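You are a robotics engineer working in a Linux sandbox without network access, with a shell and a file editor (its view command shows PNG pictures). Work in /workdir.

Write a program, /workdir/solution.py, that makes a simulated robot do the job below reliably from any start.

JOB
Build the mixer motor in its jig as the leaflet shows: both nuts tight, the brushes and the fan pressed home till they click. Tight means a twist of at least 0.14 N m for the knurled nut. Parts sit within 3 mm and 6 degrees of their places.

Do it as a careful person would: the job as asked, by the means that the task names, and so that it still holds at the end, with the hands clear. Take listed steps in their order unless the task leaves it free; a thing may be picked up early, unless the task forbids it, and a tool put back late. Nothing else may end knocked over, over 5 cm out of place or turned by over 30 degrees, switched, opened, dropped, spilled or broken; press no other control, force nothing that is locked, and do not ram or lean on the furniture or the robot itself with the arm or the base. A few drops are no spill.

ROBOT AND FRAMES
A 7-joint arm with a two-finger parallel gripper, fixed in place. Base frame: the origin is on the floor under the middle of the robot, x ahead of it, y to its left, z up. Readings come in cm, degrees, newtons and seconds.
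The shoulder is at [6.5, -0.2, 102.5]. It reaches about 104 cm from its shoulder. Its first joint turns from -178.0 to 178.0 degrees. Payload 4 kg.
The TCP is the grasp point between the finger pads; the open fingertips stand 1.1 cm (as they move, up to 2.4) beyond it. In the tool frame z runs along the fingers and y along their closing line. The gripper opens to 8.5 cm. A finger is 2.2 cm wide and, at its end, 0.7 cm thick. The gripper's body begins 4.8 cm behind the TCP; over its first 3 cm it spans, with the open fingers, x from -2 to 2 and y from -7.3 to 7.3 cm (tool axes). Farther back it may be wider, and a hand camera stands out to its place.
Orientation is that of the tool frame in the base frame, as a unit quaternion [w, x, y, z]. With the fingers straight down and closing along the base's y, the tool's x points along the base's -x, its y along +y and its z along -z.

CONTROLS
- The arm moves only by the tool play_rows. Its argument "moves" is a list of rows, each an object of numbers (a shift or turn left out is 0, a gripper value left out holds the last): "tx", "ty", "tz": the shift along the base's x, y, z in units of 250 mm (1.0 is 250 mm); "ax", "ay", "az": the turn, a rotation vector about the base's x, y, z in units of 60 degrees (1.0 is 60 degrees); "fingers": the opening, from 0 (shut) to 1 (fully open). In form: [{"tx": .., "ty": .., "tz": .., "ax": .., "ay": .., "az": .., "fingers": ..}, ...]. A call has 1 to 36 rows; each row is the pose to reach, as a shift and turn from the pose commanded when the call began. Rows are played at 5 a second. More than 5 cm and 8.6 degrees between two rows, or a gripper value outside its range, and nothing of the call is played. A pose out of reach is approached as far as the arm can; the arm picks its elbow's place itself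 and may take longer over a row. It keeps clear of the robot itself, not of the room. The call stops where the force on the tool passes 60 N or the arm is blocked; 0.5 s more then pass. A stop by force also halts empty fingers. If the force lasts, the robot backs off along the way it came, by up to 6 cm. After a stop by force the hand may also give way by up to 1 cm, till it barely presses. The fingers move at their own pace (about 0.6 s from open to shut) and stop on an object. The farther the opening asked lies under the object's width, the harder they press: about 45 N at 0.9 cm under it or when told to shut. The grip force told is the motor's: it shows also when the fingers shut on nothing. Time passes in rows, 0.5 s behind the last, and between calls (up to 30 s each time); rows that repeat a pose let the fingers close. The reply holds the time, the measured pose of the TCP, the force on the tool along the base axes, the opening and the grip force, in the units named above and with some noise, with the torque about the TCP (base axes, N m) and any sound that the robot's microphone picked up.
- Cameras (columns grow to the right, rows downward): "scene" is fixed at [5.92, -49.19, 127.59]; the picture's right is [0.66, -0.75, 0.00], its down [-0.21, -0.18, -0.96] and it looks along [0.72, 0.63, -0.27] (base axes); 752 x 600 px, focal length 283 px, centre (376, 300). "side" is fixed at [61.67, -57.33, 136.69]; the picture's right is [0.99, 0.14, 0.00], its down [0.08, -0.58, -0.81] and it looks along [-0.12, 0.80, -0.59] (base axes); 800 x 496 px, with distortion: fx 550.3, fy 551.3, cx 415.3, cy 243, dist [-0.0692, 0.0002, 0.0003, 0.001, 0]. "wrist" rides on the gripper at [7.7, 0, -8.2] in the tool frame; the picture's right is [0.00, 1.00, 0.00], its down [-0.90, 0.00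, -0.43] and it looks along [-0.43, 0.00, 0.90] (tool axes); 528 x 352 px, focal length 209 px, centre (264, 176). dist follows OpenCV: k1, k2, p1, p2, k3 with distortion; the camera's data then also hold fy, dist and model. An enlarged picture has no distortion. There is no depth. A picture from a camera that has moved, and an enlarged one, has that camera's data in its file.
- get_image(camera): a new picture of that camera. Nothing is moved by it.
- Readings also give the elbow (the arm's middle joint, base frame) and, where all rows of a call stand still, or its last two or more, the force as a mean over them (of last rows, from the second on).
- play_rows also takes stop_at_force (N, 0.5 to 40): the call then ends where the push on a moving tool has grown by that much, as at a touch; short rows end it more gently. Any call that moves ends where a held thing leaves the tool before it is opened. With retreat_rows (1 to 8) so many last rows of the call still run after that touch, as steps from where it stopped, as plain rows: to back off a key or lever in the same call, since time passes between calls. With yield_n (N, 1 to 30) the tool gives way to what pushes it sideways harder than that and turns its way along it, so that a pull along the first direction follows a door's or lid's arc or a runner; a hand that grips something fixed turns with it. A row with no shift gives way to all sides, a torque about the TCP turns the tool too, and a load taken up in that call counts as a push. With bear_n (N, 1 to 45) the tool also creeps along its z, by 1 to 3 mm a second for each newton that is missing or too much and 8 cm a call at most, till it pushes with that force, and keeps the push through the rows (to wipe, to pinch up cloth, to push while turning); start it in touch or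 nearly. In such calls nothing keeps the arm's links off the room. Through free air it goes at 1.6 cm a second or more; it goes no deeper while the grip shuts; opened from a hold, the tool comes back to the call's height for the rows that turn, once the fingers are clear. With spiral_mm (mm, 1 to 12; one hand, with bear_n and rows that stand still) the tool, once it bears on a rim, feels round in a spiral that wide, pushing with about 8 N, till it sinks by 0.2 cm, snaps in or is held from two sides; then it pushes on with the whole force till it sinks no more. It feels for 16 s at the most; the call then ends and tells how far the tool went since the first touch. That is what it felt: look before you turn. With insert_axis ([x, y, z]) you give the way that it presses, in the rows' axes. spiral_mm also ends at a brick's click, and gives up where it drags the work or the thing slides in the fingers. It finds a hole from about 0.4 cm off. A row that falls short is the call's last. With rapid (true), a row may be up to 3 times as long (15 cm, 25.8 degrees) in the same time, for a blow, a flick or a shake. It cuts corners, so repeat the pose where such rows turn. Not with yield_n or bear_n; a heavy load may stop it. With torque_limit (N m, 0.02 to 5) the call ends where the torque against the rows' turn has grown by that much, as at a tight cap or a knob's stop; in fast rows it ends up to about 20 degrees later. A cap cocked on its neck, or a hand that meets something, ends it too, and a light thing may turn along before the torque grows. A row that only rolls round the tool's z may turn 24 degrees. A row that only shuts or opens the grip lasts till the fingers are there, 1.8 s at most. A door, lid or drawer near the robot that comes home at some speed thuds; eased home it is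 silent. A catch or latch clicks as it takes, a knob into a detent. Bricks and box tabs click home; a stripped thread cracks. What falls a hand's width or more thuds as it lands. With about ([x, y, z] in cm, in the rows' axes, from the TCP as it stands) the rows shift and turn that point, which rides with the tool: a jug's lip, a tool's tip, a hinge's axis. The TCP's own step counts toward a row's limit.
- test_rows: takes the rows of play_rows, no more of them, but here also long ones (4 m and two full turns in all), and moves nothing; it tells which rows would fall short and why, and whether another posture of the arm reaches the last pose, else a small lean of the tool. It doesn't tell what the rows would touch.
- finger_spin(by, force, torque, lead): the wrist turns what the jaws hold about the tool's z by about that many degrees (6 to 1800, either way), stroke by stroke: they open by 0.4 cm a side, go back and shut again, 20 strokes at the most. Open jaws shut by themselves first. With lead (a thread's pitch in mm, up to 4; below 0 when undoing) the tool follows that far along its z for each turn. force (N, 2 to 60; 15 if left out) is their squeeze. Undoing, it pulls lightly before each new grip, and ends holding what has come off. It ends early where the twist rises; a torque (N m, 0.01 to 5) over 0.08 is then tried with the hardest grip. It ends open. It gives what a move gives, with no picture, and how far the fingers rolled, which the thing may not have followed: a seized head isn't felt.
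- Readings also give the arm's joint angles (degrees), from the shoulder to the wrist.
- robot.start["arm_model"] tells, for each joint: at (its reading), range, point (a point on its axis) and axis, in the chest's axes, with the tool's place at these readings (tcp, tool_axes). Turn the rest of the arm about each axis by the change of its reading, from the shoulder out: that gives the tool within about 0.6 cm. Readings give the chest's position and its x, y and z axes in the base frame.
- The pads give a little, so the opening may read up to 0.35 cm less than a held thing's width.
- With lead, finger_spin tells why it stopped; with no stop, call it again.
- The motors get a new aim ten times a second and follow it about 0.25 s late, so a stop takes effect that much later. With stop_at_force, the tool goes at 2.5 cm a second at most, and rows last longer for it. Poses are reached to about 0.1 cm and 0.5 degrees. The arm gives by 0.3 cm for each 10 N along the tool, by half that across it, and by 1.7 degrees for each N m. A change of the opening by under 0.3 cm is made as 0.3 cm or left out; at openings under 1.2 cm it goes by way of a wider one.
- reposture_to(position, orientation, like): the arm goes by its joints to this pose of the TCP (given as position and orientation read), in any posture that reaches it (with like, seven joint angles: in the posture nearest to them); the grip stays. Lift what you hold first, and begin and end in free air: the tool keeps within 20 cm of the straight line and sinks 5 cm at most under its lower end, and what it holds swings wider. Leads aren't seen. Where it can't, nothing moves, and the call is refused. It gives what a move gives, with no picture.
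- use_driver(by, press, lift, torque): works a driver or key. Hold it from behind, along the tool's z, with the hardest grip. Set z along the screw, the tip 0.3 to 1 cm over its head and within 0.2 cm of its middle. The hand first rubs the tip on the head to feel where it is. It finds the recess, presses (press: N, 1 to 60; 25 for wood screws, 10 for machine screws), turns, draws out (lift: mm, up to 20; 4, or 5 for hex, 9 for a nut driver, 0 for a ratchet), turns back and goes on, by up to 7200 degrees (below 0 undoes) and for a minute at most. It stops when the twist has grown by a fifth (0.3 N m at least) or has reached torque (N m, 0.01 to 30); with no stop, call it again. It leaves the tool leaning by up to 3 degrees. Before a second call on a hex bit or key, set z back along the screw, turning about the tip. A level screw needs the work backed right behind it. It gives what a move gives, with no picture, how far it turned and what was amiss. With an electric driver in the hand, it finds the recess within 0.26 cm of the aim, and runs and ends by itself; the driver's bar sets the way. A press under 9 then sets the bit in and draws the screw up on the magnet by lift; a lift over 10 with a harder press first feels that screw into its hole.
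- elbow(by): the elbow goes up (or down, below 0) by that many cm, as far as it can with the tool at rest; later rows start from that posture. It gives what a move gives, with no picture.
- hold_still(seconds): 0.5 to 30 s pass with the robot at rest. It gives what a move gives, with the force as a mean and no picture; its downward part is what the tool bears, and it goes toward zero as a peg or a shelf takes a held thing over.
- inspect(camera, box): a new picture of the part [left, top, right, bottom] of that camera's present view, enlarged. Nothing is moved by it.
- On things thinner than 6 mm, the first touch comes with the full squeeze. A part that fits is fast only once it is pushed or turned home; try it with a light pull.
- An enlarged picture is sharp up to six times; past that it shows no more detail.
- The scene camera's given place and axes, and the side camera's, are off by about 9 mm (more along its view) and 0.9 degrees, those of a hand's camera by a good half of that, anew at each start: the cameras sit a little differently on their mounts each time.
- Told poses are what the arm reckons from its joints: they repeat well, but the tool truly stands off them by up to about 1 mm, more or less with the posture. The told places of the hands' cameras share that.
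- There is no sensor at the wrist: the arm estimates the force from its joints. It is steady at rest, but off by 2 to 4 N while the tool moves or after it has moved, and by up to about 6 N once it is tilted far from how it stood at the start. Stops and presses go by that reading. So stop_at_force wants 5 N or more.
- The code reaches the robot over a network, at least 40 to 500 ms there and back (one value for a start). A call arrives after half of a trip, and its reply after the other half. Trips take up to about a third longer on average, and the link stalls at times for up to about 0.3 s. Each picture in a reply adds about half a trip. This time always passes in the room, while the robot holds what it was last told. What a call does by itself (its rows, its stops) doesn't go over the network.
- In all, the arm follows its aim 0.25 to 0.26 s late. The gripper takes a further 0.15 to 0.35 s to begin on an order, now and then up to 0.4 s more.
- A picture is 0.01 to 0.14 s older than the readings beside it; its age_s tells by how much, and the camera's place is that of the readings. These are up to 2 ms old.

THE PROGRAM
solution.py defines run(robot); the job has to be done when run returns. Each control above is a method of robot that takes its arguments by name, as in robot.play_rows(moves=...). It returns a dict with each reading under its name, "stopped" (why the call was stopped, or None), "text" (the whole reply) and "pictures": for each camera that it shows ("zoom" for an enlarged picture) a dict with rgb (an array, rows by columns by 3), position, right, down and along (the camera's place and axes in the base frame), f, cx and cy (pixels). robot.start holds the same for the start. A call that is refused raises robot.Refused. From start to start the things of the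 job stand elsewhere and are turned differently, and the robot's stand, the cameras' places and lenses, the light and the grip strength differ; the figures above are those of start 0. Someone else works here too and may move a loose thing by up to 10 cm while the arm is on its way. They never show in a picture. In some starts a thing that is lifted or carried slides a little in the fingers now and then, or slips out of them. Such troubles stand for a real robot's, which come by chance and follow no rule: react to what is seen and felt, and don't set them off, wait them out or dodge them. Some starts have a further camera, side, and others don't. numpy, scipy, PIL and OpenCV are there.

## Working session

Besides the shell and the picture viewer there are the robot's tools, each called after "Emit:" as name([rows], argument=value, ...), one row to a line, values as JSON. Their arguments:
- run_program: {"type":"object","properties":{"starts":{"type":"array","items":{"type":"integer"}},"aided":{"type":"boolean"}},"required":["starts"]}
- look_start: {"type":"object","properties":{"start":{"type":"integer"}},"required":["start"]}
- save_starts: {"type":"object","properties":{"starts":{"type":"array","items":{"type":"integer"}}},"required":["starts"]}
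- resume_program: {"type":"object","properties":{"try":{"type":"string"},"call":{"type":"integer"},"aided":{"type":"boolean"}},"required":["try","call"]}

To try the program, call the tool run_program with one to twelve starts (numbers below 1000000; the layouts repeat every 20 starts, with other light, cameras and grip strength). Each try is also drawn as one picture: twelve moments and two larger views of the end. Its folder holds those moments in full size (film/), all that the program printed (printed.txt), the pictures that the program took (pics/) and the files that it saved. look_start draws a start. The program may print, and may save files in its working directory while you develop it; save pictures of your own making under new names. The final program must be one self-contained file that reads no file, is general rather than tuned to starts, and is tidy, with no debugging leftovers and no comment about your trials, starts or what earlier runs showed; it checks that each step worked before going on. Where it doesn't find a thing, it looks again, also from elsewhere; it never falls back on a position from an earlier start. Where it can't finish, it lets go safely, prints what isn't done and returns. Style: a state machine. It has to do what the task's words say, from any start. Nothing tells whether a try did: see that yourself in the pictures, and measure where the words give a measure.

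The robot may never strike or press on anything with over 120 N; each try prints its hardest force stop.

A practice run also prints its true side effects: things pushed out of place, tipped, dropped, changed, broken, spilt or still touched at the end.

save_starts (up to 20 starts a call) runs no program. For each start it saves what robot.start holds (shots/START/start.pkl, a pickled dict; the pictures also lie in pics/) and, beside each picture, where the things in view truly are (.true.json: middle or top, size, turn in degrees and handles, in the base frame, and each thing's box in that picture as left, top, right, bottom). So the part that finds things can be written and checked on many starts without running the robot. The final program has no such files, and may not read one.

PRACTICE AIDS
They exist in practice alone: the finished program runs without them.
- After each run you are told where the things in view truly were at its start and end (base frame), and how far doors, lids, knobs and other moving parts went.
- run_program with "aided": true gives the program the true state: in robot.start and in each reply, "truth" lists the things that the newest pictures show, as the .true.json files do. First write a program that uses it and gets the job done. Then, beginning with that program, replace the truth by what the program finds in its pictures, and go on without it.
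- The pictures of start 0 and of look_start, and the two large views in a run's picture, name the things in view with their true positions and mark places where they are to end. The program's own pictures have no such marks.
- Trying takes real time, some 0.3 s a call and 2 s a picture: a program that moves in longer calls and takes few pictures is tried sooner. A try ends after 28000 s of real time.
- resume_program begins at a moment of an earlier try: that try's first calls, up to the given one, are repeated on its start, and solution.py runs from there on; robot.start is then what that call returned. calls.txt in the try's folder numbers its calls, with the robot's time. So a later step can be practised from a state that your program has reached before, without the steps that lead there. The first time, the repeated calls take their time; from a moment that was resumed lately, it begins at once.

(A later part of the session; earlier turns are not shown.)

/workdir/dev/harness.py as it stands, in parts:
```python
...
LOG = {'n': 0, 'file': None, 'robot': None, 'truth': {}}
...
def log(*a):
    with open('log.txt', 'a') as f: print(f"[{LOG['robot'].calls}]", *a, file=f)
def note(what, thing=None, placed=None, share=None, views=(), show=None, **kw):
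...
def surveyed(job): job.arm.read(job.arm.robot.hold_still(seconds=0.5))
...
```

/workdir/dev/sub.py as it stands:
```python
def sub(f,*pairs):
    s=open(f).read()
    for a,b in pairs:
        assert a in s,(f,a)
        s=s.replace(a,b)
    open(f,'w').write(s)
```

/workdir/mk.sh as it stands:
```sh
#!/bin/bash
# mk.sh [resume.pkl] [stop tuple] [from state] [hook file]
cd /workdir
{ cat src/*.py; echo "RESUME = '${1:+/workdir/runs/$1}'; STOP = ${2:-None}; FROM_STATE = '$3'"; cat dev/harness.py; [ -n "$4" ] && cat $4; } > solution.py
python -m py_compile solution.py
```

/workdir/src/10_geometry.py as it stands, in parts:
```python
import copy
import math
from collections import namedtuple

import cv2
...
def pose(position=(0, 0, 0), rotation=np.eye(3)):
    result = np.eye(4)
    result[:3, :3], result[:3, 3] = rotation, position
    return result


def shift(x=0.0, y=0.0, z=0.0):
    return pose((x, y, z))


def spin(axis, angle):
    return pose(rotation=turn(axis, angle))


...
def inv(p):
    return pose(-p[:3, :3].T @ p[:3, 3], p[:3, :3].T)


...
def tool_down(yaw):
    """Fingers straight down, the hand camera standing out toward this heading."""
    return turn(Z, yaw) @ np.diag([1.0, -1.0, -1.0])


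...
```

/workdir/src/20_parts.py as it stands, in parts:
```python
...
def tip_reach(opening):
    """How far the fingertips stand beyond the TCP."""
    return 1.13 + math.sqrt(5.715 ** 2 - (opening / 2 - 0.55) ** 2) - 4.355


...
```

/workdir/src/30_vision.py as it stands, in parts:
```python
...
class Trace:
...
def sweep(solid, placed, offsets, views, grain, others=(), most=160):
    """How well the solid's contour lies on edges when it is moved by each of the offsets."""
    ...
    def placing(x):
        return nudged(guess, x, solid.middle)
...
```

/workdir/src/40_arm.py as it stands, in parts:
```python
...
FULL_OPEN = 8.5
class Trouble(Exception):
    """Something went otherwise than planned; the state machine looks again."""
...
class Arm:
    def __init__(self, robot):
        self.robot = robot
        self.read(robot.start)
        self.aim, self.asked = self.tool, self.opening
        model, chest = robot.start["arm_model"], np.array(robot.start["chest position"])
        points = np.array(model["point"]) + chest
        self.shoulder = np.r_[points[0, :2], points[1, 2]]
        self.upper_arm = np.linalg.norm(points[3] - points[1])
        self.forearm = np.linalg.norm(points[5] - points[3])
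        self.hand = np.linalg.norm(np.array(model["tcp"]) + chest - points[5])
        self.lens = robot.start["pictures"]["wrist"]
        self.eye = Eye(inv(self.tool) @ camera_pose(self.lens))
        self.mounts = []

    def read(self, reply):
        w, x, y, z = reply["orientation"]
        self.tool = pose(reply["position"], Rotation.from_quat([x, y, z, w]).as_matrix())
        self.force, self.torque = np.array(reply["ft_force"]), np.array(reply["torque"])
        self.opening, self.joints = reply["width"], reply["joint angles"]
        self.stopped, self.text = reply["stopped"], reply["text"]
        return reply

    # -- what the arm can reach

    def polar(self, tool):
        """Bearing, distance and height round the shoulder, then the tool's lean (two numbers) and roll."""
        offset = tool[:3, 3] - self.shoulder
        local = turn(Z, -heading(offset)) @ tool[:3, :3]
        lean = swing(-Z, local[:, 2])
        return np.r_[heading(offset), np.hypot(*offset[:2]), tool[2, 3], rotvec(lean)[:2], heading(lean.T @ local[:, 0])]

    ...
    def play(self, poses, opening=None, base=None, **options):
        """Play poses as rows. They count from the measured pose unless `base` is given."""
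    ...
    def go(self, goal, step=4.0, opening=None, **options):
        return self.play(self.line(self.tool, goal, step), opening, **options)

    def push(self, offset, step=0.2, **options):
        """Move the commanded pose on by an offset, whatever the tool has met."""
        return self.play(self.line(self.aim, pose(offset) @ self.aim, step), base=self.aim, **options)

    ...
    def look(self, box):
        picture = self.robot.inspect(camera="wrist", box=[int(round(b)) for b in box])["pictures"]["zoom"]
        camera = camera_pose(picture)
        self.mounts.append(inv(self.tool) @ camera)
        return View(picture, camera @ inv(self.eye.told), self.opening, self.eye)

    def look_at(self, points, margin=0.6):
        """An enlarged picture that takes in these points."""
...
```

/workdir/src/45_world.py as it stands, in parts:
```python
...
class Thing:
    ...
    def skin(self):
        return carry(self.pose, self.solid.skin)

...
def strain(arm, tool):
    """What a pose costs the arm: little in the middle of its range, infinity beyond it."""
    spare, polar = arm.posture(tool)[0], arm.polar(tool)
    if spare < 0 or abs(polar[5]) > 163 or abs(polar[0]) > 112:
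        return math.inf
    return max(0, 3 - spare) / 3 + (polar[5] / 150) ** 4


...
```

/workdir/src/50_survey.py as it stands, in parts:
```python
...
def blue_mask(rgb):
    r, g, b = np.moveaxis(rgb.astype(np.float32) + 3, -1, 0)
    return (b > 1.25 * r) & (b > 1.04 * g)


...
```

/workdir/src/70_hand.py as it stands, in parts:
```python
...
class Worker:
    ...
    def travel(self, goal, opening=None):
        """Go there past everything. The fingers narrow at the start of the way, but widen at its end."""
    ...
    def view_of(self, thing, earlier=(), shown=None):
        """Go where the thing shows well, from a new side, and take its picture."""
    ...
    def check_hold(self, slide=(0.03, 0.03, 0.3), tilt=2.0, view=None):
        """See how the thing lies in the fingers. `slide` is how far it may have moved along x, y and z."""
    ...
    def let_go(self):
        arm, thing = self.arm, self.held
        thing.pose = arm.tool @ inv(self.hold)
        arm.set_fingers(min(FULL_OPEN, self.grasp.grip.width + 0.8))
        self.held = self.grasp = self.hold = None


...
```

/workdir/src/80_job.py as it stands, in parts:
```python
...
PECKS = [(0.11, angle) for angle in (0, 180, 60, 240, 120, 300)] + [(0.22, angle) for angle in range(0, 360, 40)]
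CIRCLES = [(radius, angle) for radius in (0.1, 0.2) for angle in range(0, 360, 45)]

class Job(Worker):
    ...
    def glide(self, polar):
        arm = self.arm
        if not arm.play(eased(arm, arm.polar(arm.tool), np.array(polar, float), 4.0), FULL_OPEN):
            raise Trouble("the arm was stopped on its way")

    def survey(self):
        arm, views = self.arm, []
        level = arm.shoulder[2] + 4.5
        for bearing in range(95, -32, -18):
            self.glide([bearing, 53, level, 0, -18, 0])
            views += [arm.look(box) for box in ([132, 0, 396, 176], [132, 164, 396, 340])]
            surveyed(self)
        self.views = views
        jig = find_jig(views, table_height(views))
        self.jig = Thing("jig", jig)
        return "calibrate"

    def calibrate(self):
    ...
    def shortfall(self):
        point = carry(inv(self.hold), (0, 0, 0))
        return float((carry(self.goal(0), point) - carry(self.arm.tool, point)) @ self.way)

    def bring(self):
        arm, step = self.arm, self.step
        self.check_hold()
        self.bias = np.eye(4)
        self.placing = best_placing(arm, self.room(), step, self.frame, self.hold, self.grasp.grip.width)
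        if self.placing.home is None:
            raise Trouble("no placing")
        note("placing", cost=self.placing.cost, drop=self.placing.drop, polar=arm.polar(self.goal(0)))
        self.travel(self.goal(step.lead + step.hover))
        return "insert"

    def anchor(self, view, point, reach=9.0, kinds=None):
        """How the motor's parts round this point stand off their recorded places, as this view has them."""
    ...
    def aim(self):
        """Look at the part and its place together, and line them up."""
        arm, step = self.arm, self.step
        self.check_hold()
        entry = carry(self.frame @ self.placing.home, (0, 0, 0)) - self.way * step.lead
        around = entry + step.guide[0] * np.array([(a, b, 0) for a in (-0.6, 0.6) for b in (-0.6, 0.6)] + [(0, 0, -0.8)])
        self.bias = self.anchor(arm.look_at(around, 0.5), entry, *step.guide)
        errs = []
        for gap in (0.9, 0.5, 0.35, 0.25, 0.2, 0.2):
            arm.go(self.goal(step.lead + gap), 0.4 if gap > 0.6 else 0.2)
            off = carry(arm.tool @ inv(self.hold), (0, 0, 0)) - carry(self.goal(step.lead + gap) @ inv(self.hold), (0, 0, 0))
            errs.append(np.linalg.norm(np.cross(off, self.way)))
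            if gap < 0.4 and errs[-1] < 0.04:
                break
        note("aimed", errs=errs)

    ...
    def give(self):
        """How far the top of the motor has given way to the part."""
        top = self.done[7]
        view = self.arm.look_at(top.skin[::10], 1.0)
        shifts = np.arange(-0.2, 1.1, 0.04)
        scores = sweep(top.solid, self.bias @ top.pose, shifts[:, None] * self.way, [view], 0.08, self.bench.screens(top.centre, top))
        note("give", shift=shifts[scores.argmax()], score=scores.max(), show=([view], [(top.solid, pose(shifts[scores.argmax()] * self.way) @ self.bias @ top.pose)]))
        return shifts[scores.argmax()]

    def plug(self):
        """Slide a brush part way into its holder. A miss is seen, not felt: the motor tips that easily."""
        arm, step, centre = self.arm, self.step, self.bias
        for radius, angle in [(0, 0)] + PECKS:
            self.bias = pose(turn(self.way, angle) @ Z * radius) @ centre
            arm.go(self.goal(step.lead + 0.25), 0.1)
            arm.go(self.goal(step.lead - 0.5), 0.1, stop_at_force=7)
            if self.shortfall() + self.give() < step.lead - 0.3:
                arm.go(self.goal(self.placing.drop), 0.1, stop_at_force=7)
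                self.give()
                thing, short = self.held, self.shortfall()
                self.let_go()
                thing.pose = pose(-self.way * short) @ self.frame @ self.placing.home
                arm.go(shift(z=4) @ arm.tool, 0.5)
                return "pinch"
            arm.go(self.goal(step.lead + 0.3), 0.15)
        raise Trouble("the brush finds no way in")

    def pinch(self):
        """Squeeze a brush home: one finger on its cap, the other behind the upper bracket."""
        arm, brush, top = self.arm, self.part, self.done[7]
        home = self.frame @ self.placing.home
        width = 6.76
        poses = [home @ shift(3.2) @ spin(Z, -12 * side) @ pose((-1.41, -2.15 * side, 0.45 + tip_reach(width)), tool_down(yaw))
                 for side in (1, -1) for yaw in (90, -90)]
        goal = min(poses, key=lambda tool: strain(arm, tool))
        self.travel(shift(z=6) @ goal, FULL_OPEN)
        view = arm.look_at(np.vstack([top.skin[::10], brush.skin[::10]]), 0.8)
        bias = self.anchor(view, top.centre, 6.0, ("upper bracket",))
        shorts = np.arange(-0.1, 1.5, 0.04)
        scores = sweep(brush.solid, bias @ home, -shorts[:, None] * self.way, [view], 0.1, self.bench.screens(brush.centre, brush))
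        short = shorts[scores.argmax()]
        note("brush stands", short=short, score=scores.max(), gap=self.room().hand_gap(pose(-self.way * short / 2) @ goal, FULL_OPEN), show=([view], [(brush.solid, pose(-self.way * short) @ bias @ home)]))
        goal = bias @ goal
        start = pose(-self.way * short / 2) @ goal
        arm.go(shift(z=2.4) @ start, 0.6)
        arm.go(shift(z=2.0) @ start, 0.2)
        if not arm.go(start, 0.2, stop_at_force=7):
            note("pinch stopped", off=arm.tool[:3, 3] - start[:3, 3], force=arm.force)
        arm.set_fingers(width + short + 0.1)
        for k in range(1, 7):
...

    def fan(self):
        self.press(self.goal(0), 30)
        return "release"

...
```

View /tmp/m1.png

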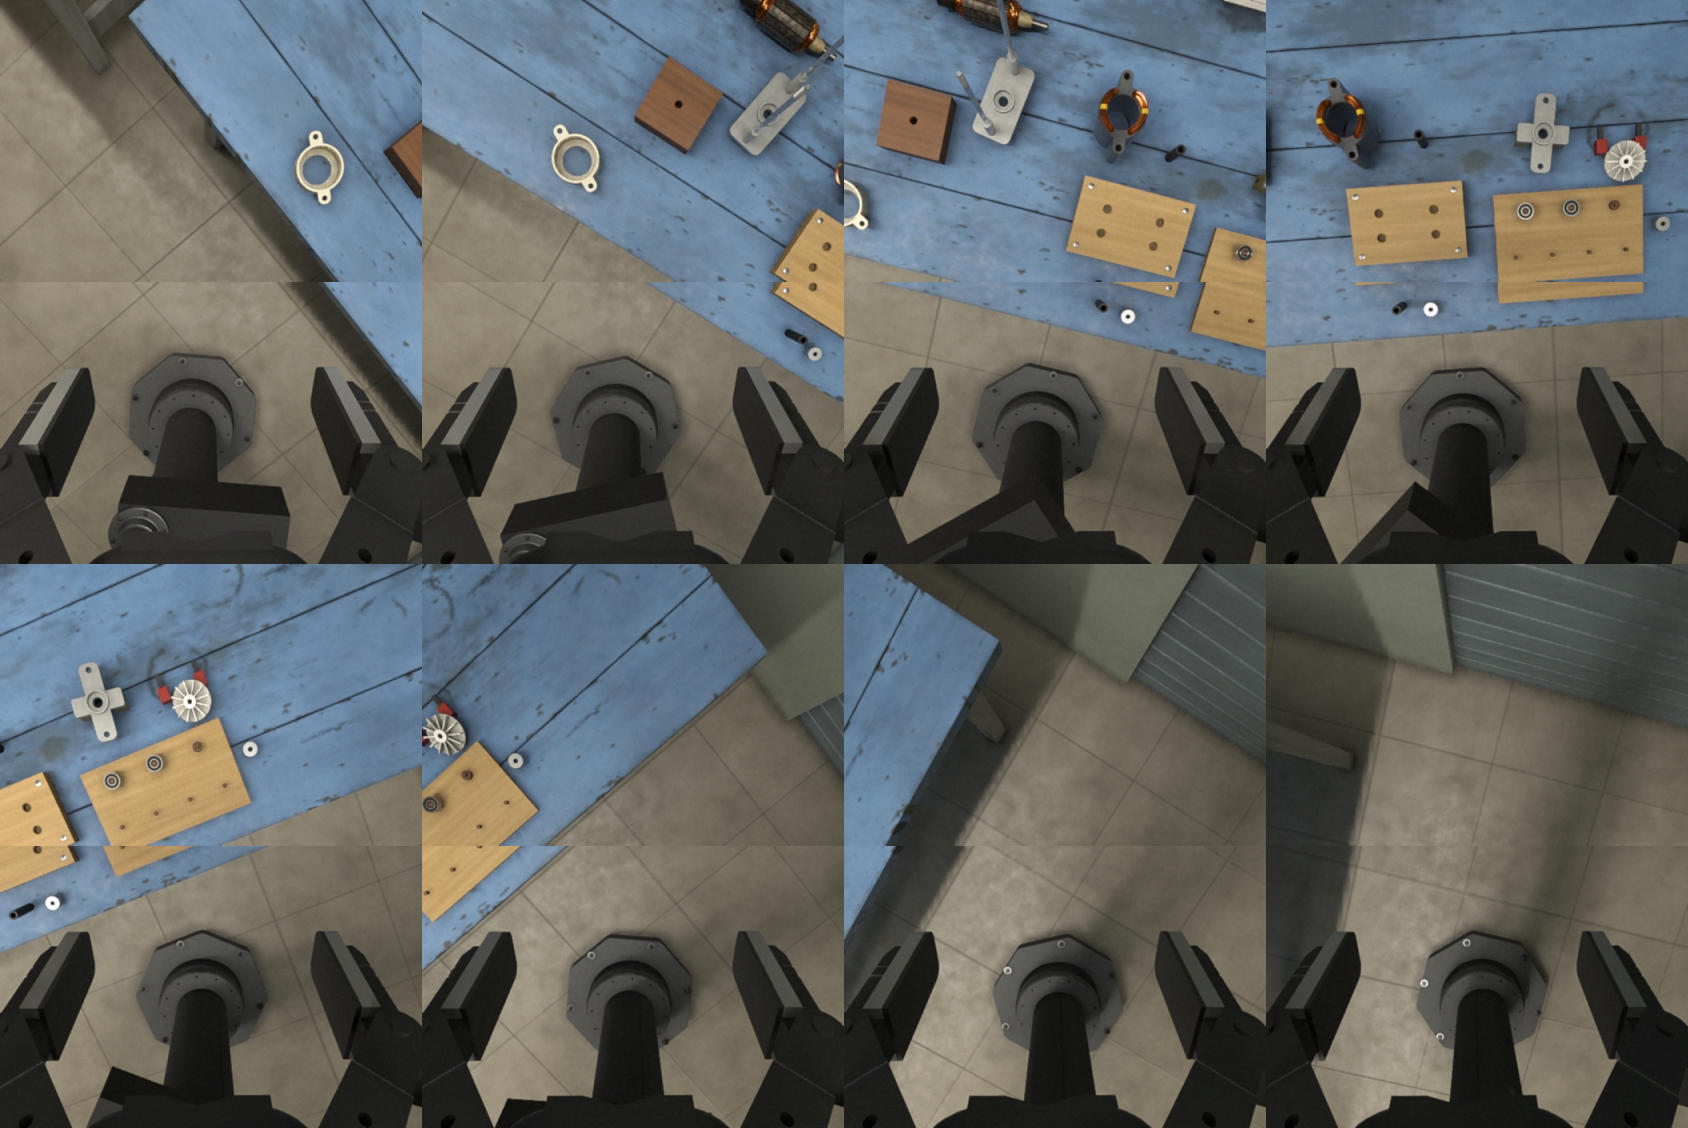

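```bash
cd /workdir && df -h . | tail -1 && cat dev/sub.py && python - <<'E'
exec(open('dev/sub.py').read())
s=open('src/80_job.py').read()
a=s.index('    def plug(self):'); b=s.index('    def fan(self):')
s=s[:a]+'''    def plug(self):
        """Slide a brush part way into its holder. A miss is seen, not felt: the motor tips that easily."""
        arm, step, centre = self.arm, self.step, self.bias
        across = np.cross(Z, self.way)
        for aside, up in BRUSH_TRIES:
            if aside or up:
                self.bias = pose(across * aside + Z * up) @ centre
                self.line_up()
            arm.push(self.way * (self.shortfall() - step.lead + 0.55), 0.09)
            if self.shortfall() + self.give() < step.lead - 0.22:
                break
            arm.push(-self.way * 0.85, 0.15)
            if self.give() < -0.15:
                break
        else:
            raise Trouble("the brush finds no way in")
        for reach in (0.15, 0.25, 0.35):
            arm.push(self.way * (self.shortfall() - 0.8), 0.09)
            if self.shortfall() + self.give() < 0.97:
                break
            wiggle = [pose(d * reach * k) @ arm.aim for d in (Z, across, Z) for k in (0.5, 1, 0.5, 0, -0.5, -1, -0.5, 0)]
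            arm.play(wiggle, base=arm.aim)
        thing, short = self.held, self.shortfall()
        self.let_go()
        thing.pose = pose(-self.way * short) @ self.frame @ self.placing.home
        arm.go(shift(z=4) @ arm.tool, 0.5)
        return "pinch"

    def pinch(self):
        """Squeeze a brush home: one finger on its cap, the other behind the upper bracket."""
        arm, brush, top = self.arm, self.part, self.done[7]
        home = self.frame @ self.placing.home
        width = 6.76
        poses = [home @ shift(3.2) @ spin(Z, -12 * side) @ pose((-1.41, -2.15 * side, 0.4), tool_down(yaw))
                 for side in (1, -1) for yaw in (90, -90)]
        tips = min(poses, key=lambda tool: strain(arm, tool @ shift(z=-2)))
        self.travel(tips @ shift(z=-7.5), FULL_OPEN)
        view = arm.look_at(np.vstack([top.skin[::10], brush.skin[::10]]), 0.8)
        bias = self.anchor(view, top.centre, 6.0, ("upper bracket",))
        shorts, screens = np.arange(-0.1, 1.5, 0.04), self.bench.screens(brush.centre, brush)
        found = []
        for sag in (0, 3, 6, 9, 12):
            placed = bias @ home @ shift(1.2, 0, 0.7) @ spin(Y, -sag) @ shift(-1.2, 0, -0.7)
            scores = sweep(brush.solid, placed, -shorts[:, None] * self.way, [view], 0.08, screens)
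            found.append((scores.max(), shorts[scores.argmax()], 2.9 * math.tan(math.radians(sag)), placed))
        score, short, sag, placed = max(found, key=lambda f: f[0])
        note("brush stands", short=short, sag=sag, score=[f[0] for f in found], show=([view], [(brush.solid, pose(-self.way * short) @ placed)]))

        def hand(left, opening, rise):
            """The pose with the outer finger on the cap of a brush that is `left` short of home."""
            return pose(Z * rise - self.way * (left + (width - opening) / 2)) @ bias @ tips @ shift(z=-tip_reach(opening))

        start = hand((short + FULL_OPEN - width) / 2, FULL_OPEN, -sag / 2)
        arm.go(shift(z=2.4) @ start, 0.6)
        arm.go(shift(z=2.0) @ start, 0.2)
        if not arm.go(start, 0.2, stop_at_force=7):
            note("pinch stopped", off=arm.tool[:3, 3] - start[:3, 3], force=arm.force)
        if sag > 0.2:
            arm.go(hand(short - 0.2, FULL_OPEN, -sag / 2), 0.1)
            arm.go(hand(short - 0.45, FULL_OPEN, sag / 2), 0.08)
            short -= 0.3
        last = -1.1
        for left in np.arange(short + 0.1, -1.1, -0.31):
            opening = width + max(left, 0)
            arm.play([hand(max(left, 0), opening, sag / 2)] * 2, width + left, base=arm.aim)
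            note("push", left=left, width=arm.opening, force=arm.force, torque=arm.torque, sound=arm.heard)
            if left < last:
                break
            if "snap" in arm.heard:
                last = max(last, min(left, 0.15))
        arm.play([hand(0.8, FULL_OPEN, sag / 2)], FULL_OPEN, base=arm.aim)
        brush.pose = home
        arm.go(shift(z=5) @ arm.tool, 0.6)
        return "verify"

'''+s[b:]
open('src/80_job.py','w').write(s)
sub('src/80_job.py',
('''        errs = []
        for gap in (0.9,''','''        self.line_up()

    def line_up(self):
        """Creep up to the entry, correcting as the part comes on."""
        arm, step, errs = self.arm, self.step, []
        for gap in (0.9,'''),
('''CIRCLES =''','''BRUSH_TRIES = [(0, 0), (0, 0.14), (0, -0.14), (0.13, 0.05), (-0.13, 0.05), (0, 0.28), (0, -0.26),
               (0.13, 0.2), (-0.13, 0.2), (0.13, -0.12), (-0.13, -0.12), (0.25, 0.05), (-0.25, 0.05)]
CIRCLES ='''),
("shifts = np.arange(-0.2, 1.1, 0.04)","shifts = np.arange(-0.6, 1.2, 0.04)"),
('''        self.check_hold()
        self.bias = np.eye(4)''','''        self.check_hold()
        self.bias, arm.heard = np.eye(4), []'''),
('''        for bearing in range(95, -32, -18):
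            self.glide([bearing, 53, level, 0, -18, 0])
            views += [arm.look(box) for box in ([132, 0, 396, 176], [132, 164, 396, 340])]
            surveyed(self)
''','''        bearings = []
        for bearing in range(104, -40, -18):
            self.glide([bearing, 44, level, 0, -8, 0])
            views.append(arm.look([132, 12, 396, 188]))
            surveyed(self)
            if blue_mask(views[-1].rgb)[:120, 130:400].mean() > 0.1:
                bearings.append(bearing)
        for bearing in np.arange(min(bearings), max(bearings) + 6, 13):
            self.glide([bearing, 62, level, 0, -18, 0])
            views.append(arm.look([132, 0, 396, 176]))
            surveyed(self)
'''))
sub('src/40_arm.py',
('''        self.robot = robot
''','''        self.robot, self.heard = robot, []
'''),
('''        return reply

    # -- what''','''        self.listen(reply)
        return reply

    def listen(self, reply):
        for line in re.findall(r"^heard: (.*)$", reply["text"], re.MULTILINE):
            self.heard = self.heard + re.findall(r"\\w+", line)
        return reply

    # -- what'''),
('''picture = self.robot.inspect(camera="wrist", box=[int(round(b)) for b in box])["pictures"]["zoom"]''','''picture = self.listen(self.robot.inspect(camera="wrist", box=[int(round(b)) for b in box]))["pictures"]["zoom"]'''),
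('''        self.mounts.append(inv(self.tool) @ camera)
''',''),('''        self.mounts = []
''',''))
sub('src/10_geometry.py',('import math\n','import math\nimport re\n'))
E
cat > dev/h_data.py <<'E'
def hook(job, state):
    def dump(v): return dict(png=cv2.imencode('.png', v.rgb)[1], f=v.f, cx=v.centre[0] + 0.5, cy=v.centre[1] + 0.5, tool=v.tool, w=v.opening)
    t0 = time.time(); arm = job.arm
    job.survey(); out = dict(survey=[dump(v) for v in job.views], told=arm.eye.told, shoulder=arm.shoulder, start=job.arm.robot.start['position'])
    job.calibrate(); out.update(mount=arm.eye.mount, jig=job.jig.pose, truth=list(LOG['truth'].values()), close=[])
    log('cal', time.time() - t0)
    pickle.dump(out, open('data.pkl', 'wb'))
    for thing in sorted([t for t in job.bench.things if t.kind not in ('jig', 'board', 'leaflet', 'block')], key=lambda t: -arm.polar(pose(t.centre))[0]):
        try:
            views = [job.view_of(thing)]; views.append(job.view_of(thing, views))
            out['close'].append((thing.kind, thing.pose, [dump(v) for v in views]))
        except Trouble as e: log(thing.kind, e)
    out['truth2'] = list(LOG['truth'].values())
    pickle.dump(out, open('data.pkl', 'wb')); log('end', time.time() - t0)
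E
cat > dev/h_t.py <<'E'
def hook(job, state):
    job.done[8].pose = shift(z=0.25) @ job.done[8].pose
    job.done[3].pose = shift(z=0.03) @ job.done[3].pose
    job.done.append(job.done[-1]); job.arm.heard = []
    LOG['watch'] = ('lower bracket', 'brush')
    return state
E
./mk.sh 026_start0/s0440_10_locate.pkl "(13,'locate')" "" dev/h_t.py
```

```text
/dev/vda        252G  2.1G   80G   3% /
def sub(f,*pairs):
    s=open(f).read()
    for a,b in pairs:
        assert a in s,(f,a)
        s=s.replace(a,b)
    open(f,'w').write(s)
```

Emit:
resume_program(try="runs/026_start0", call=440, aided=true)

```text
start 0: the program ran to its end; ended at 1073 s after 109 calls; force stops 0; side effects: none; picture: runs/036_start0/film.png
truly, at the start (base frame, cm): lower bracket middle [65.4, 28.6, 80.3], turned -40.0 degrees; sealed bearing middle [48.6, 6.5, 73.7], turned -92.0 degrees; mixer armature middle [45.2, 65.8, 73.8], turned 61.0 degrees; air baffle middle [43.6, 53.8, 72.8], turned 18.0 degrees; field coil middle [53.5, 39.3, 75.6], turned -100.0 degrees; upper bracket middle [41.6, 28.5, 73.7], turned -44.0 degrees; sealed bearing middle [48.4, 0.5, 73.7], turned -92.0 degrees; spacer sleeve middle [65.8, 19.4, 74.1], turned -167.0 degrees; spacer sleeve middle [57.8, 27.0, 74.1], turned -179.0 degrees; knurled nut middle [77.9, -7.8, 72.8], turned -47.0 degrees; carbon brush middle [65.5, 6.0, 72.7], turned -93.0 degrees; knurled nut middle [48.3, -12.9, 72.8], turned 24.0 degrees; carbon brush middle [62.4, -4.5, 72.7], turned -75.0 degrees; cooling fan middle [57.1, -10.6, 72.8], turned 50.0 degrees; drilled block middle [55.8, 55.0, 73.2], turned -90.0 degrees
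truly, at the end (base frame, cm): lower bracket middle [49.8, 25.0, 81.3], turned -91.0 degrees; mixer armature middle [49.8, 25.0, 82.7], turned 75.0 degrees; air baffle middle [49.8, 25.0, 77.5], turned 89.0 degrees; field coil middle [49.8, 25.0, 80.9], turned -91.0 degrees; upper bracket middle [49.9, 25.0, 86.9], turned -91.0 degrees; sealed bearing middle [49.9, 25.0, 88.9], turned -120.0 degrees; spacer sleeve middle [49.9, 28.9, 85.5], turned -122.0 degrees; spacer sleeve middle [49.8, 21.1, 85.5], turned -151.0 degrees; knurled nut middle [77.9, -7.8, 72.8], turned -47.0 degrees; carbon brush middle [53.1, 24.9, 86.0], turned 89.0 degrees; knurled nut middle [49.8, 21.1, 89.0], turned 63.0 degrees; carbon brush middle [46.6, 25.1, 86.0], turned -91.0 degrees; cooling fan middle [57.1, -10.6, 72.8], turned 50.0 degrees; parts board middle [44.9, 0.6, 73.0], turned -91.0 degrees; drilled block middle [55.8, 55.0, 73.2], turned -90.0 degrees; leaflet middle [85.3, 25.1, 85.3], turned -91.0 degrees
done 13 locate
```

```bash
cd /workdir; grep -E 'give|stands|push|verified|aimed|Error|File|stopped' runs/036_start0/log.txt | sed 's/  */ /g; s/torque=[^]]*]//' | cut -c1-220
```

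```text
[460] aimed errs=[0.03 0.07 0.05 0.04]
[462] give shift=0.12 score=0.60
[464] give shift=0.12 score=0.59
[471] brush stands short=0.82 sag=0.00 score=[0.5 0.33 0.19 0.12 0.1 ]
[476] push left=0.92 width=7.72 force=[-0.7 -2.5 -0.1]  sound=[] T=[[([49.8, 25.0, 81.3], 0)], [([53.8, 25.0, 86.0], 90), ([62.4, -4.5, 72.7], 90)]]
[478] push left=0.61 width=7.48 force=[ 1.8 -2.3 -0.8]  sound=[] T=[[([49.7, 25.0, 81.4], 0)], [([53.6, 25.0, 86.1], 90), ([62.4, -4.5, 72.7], 90)]]
[480] push left=0.30 width=7.16 force=[ 3.5 -2. -0.8]  sound=[] T=[[([49.7, 25.0, 81.4], 0)], [([53.3, 25.0, 86.1], 90), ([62.4, -4.5, 72.7], 90)]]
[482] push left=-0.01 width=6.89 force=[ 3.8 -2.7 -1.4]  sound=['snap'] T=[[([49.7, 25.0, 81.4], 0)], [([53.0, 25.0, 86.1], 90), ([62.4, -4.5, 72.7], 90)]]
[484] push left=-0.32 width=6.89 force=[ 3.5 -2.6 -1.4]  sound=['snap'] T=[[([49.7, 25.0, 81.4], 0)], [([53.0, 25.0, 86.1], 90), ([62.4, -4.5, 72.7], 90)]]
[491] verified brush share 0.58 at [53.08 25.05 86.15] moved [ 0.13 -0.06 0.09] rot [-0.14 2.9 0.06] TRUE [53.1, 25.0, 86.0] tilt 90 local=[ 0.06 3.3 12.39] tilt=2.91
[514] aimed errs=[0.04 0.03 0.1 0.1 0.01]
[516] give shift=0.00 score=0.62
[518] give shift=0.44 score=0.56
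[521] give shift=0.36 score=0.59
[524] give shift=0.04 score=0.65
[529] brush stands short=0.70 sag=0.00 score=[0.57 0.45 0.32 0.21 0.15]
[534] push left=0.80 width=7.63 force=[ 0.4 -4.3 -0.6]  sound=[] T=[[([49.7, 25.0, 81.4], 0)], [([53.1, 25.0, 86.0], 90), ([45.8, 25.0, 86.0], 91)]]
[536] push left=0.49 width=7.36 force=[-0.8 -5. -2.1]  sound=[] T=[[([49.7, 25.0, 81.4], 0)], [([53.1, 25.0, 86.0], 90), ([46.0, 25.0, 86.0], 91)]]
[538] push left=0.18 width=7.07 force=[-1.2 -4.9 -1.7]  sound=[] T=[[([49.7, 25.0, 81.4], 0)], [([53.1, 25.0, 86.1], 90), ([46.3, 25.0, 86.0], 90)]]
[540] push left=-0.13 width=6.83 force=[-2.5 -1.4 -0.2]  sound=['snap'] T=[[([49.8, 25.0, 81.3], 0)], [([53.1, 25.0, 86.0], 90), ([46.5, 25.0, 86.0], 90)]]
[542] push left=-0.44 width=6.80 force=[-1.6 -1.4 -0.2]  sound=['snap'] T=[[([49.8, 25.0, 81.3], 0)], [([53.1, 24.9, 86.0], 90), ([46.6, 25.0, 86.0], 90)]]
[549] verified brush share 0.53 at [46.51 25.12 86.25] moved [-0.04 -0.05 0.19] rot [-0.19 0.72 0.31] TRUE [46.6, 25.1, 86.0] tilt 90 local=[ 0.05 -3.25 12.49] tilt=0.75
```

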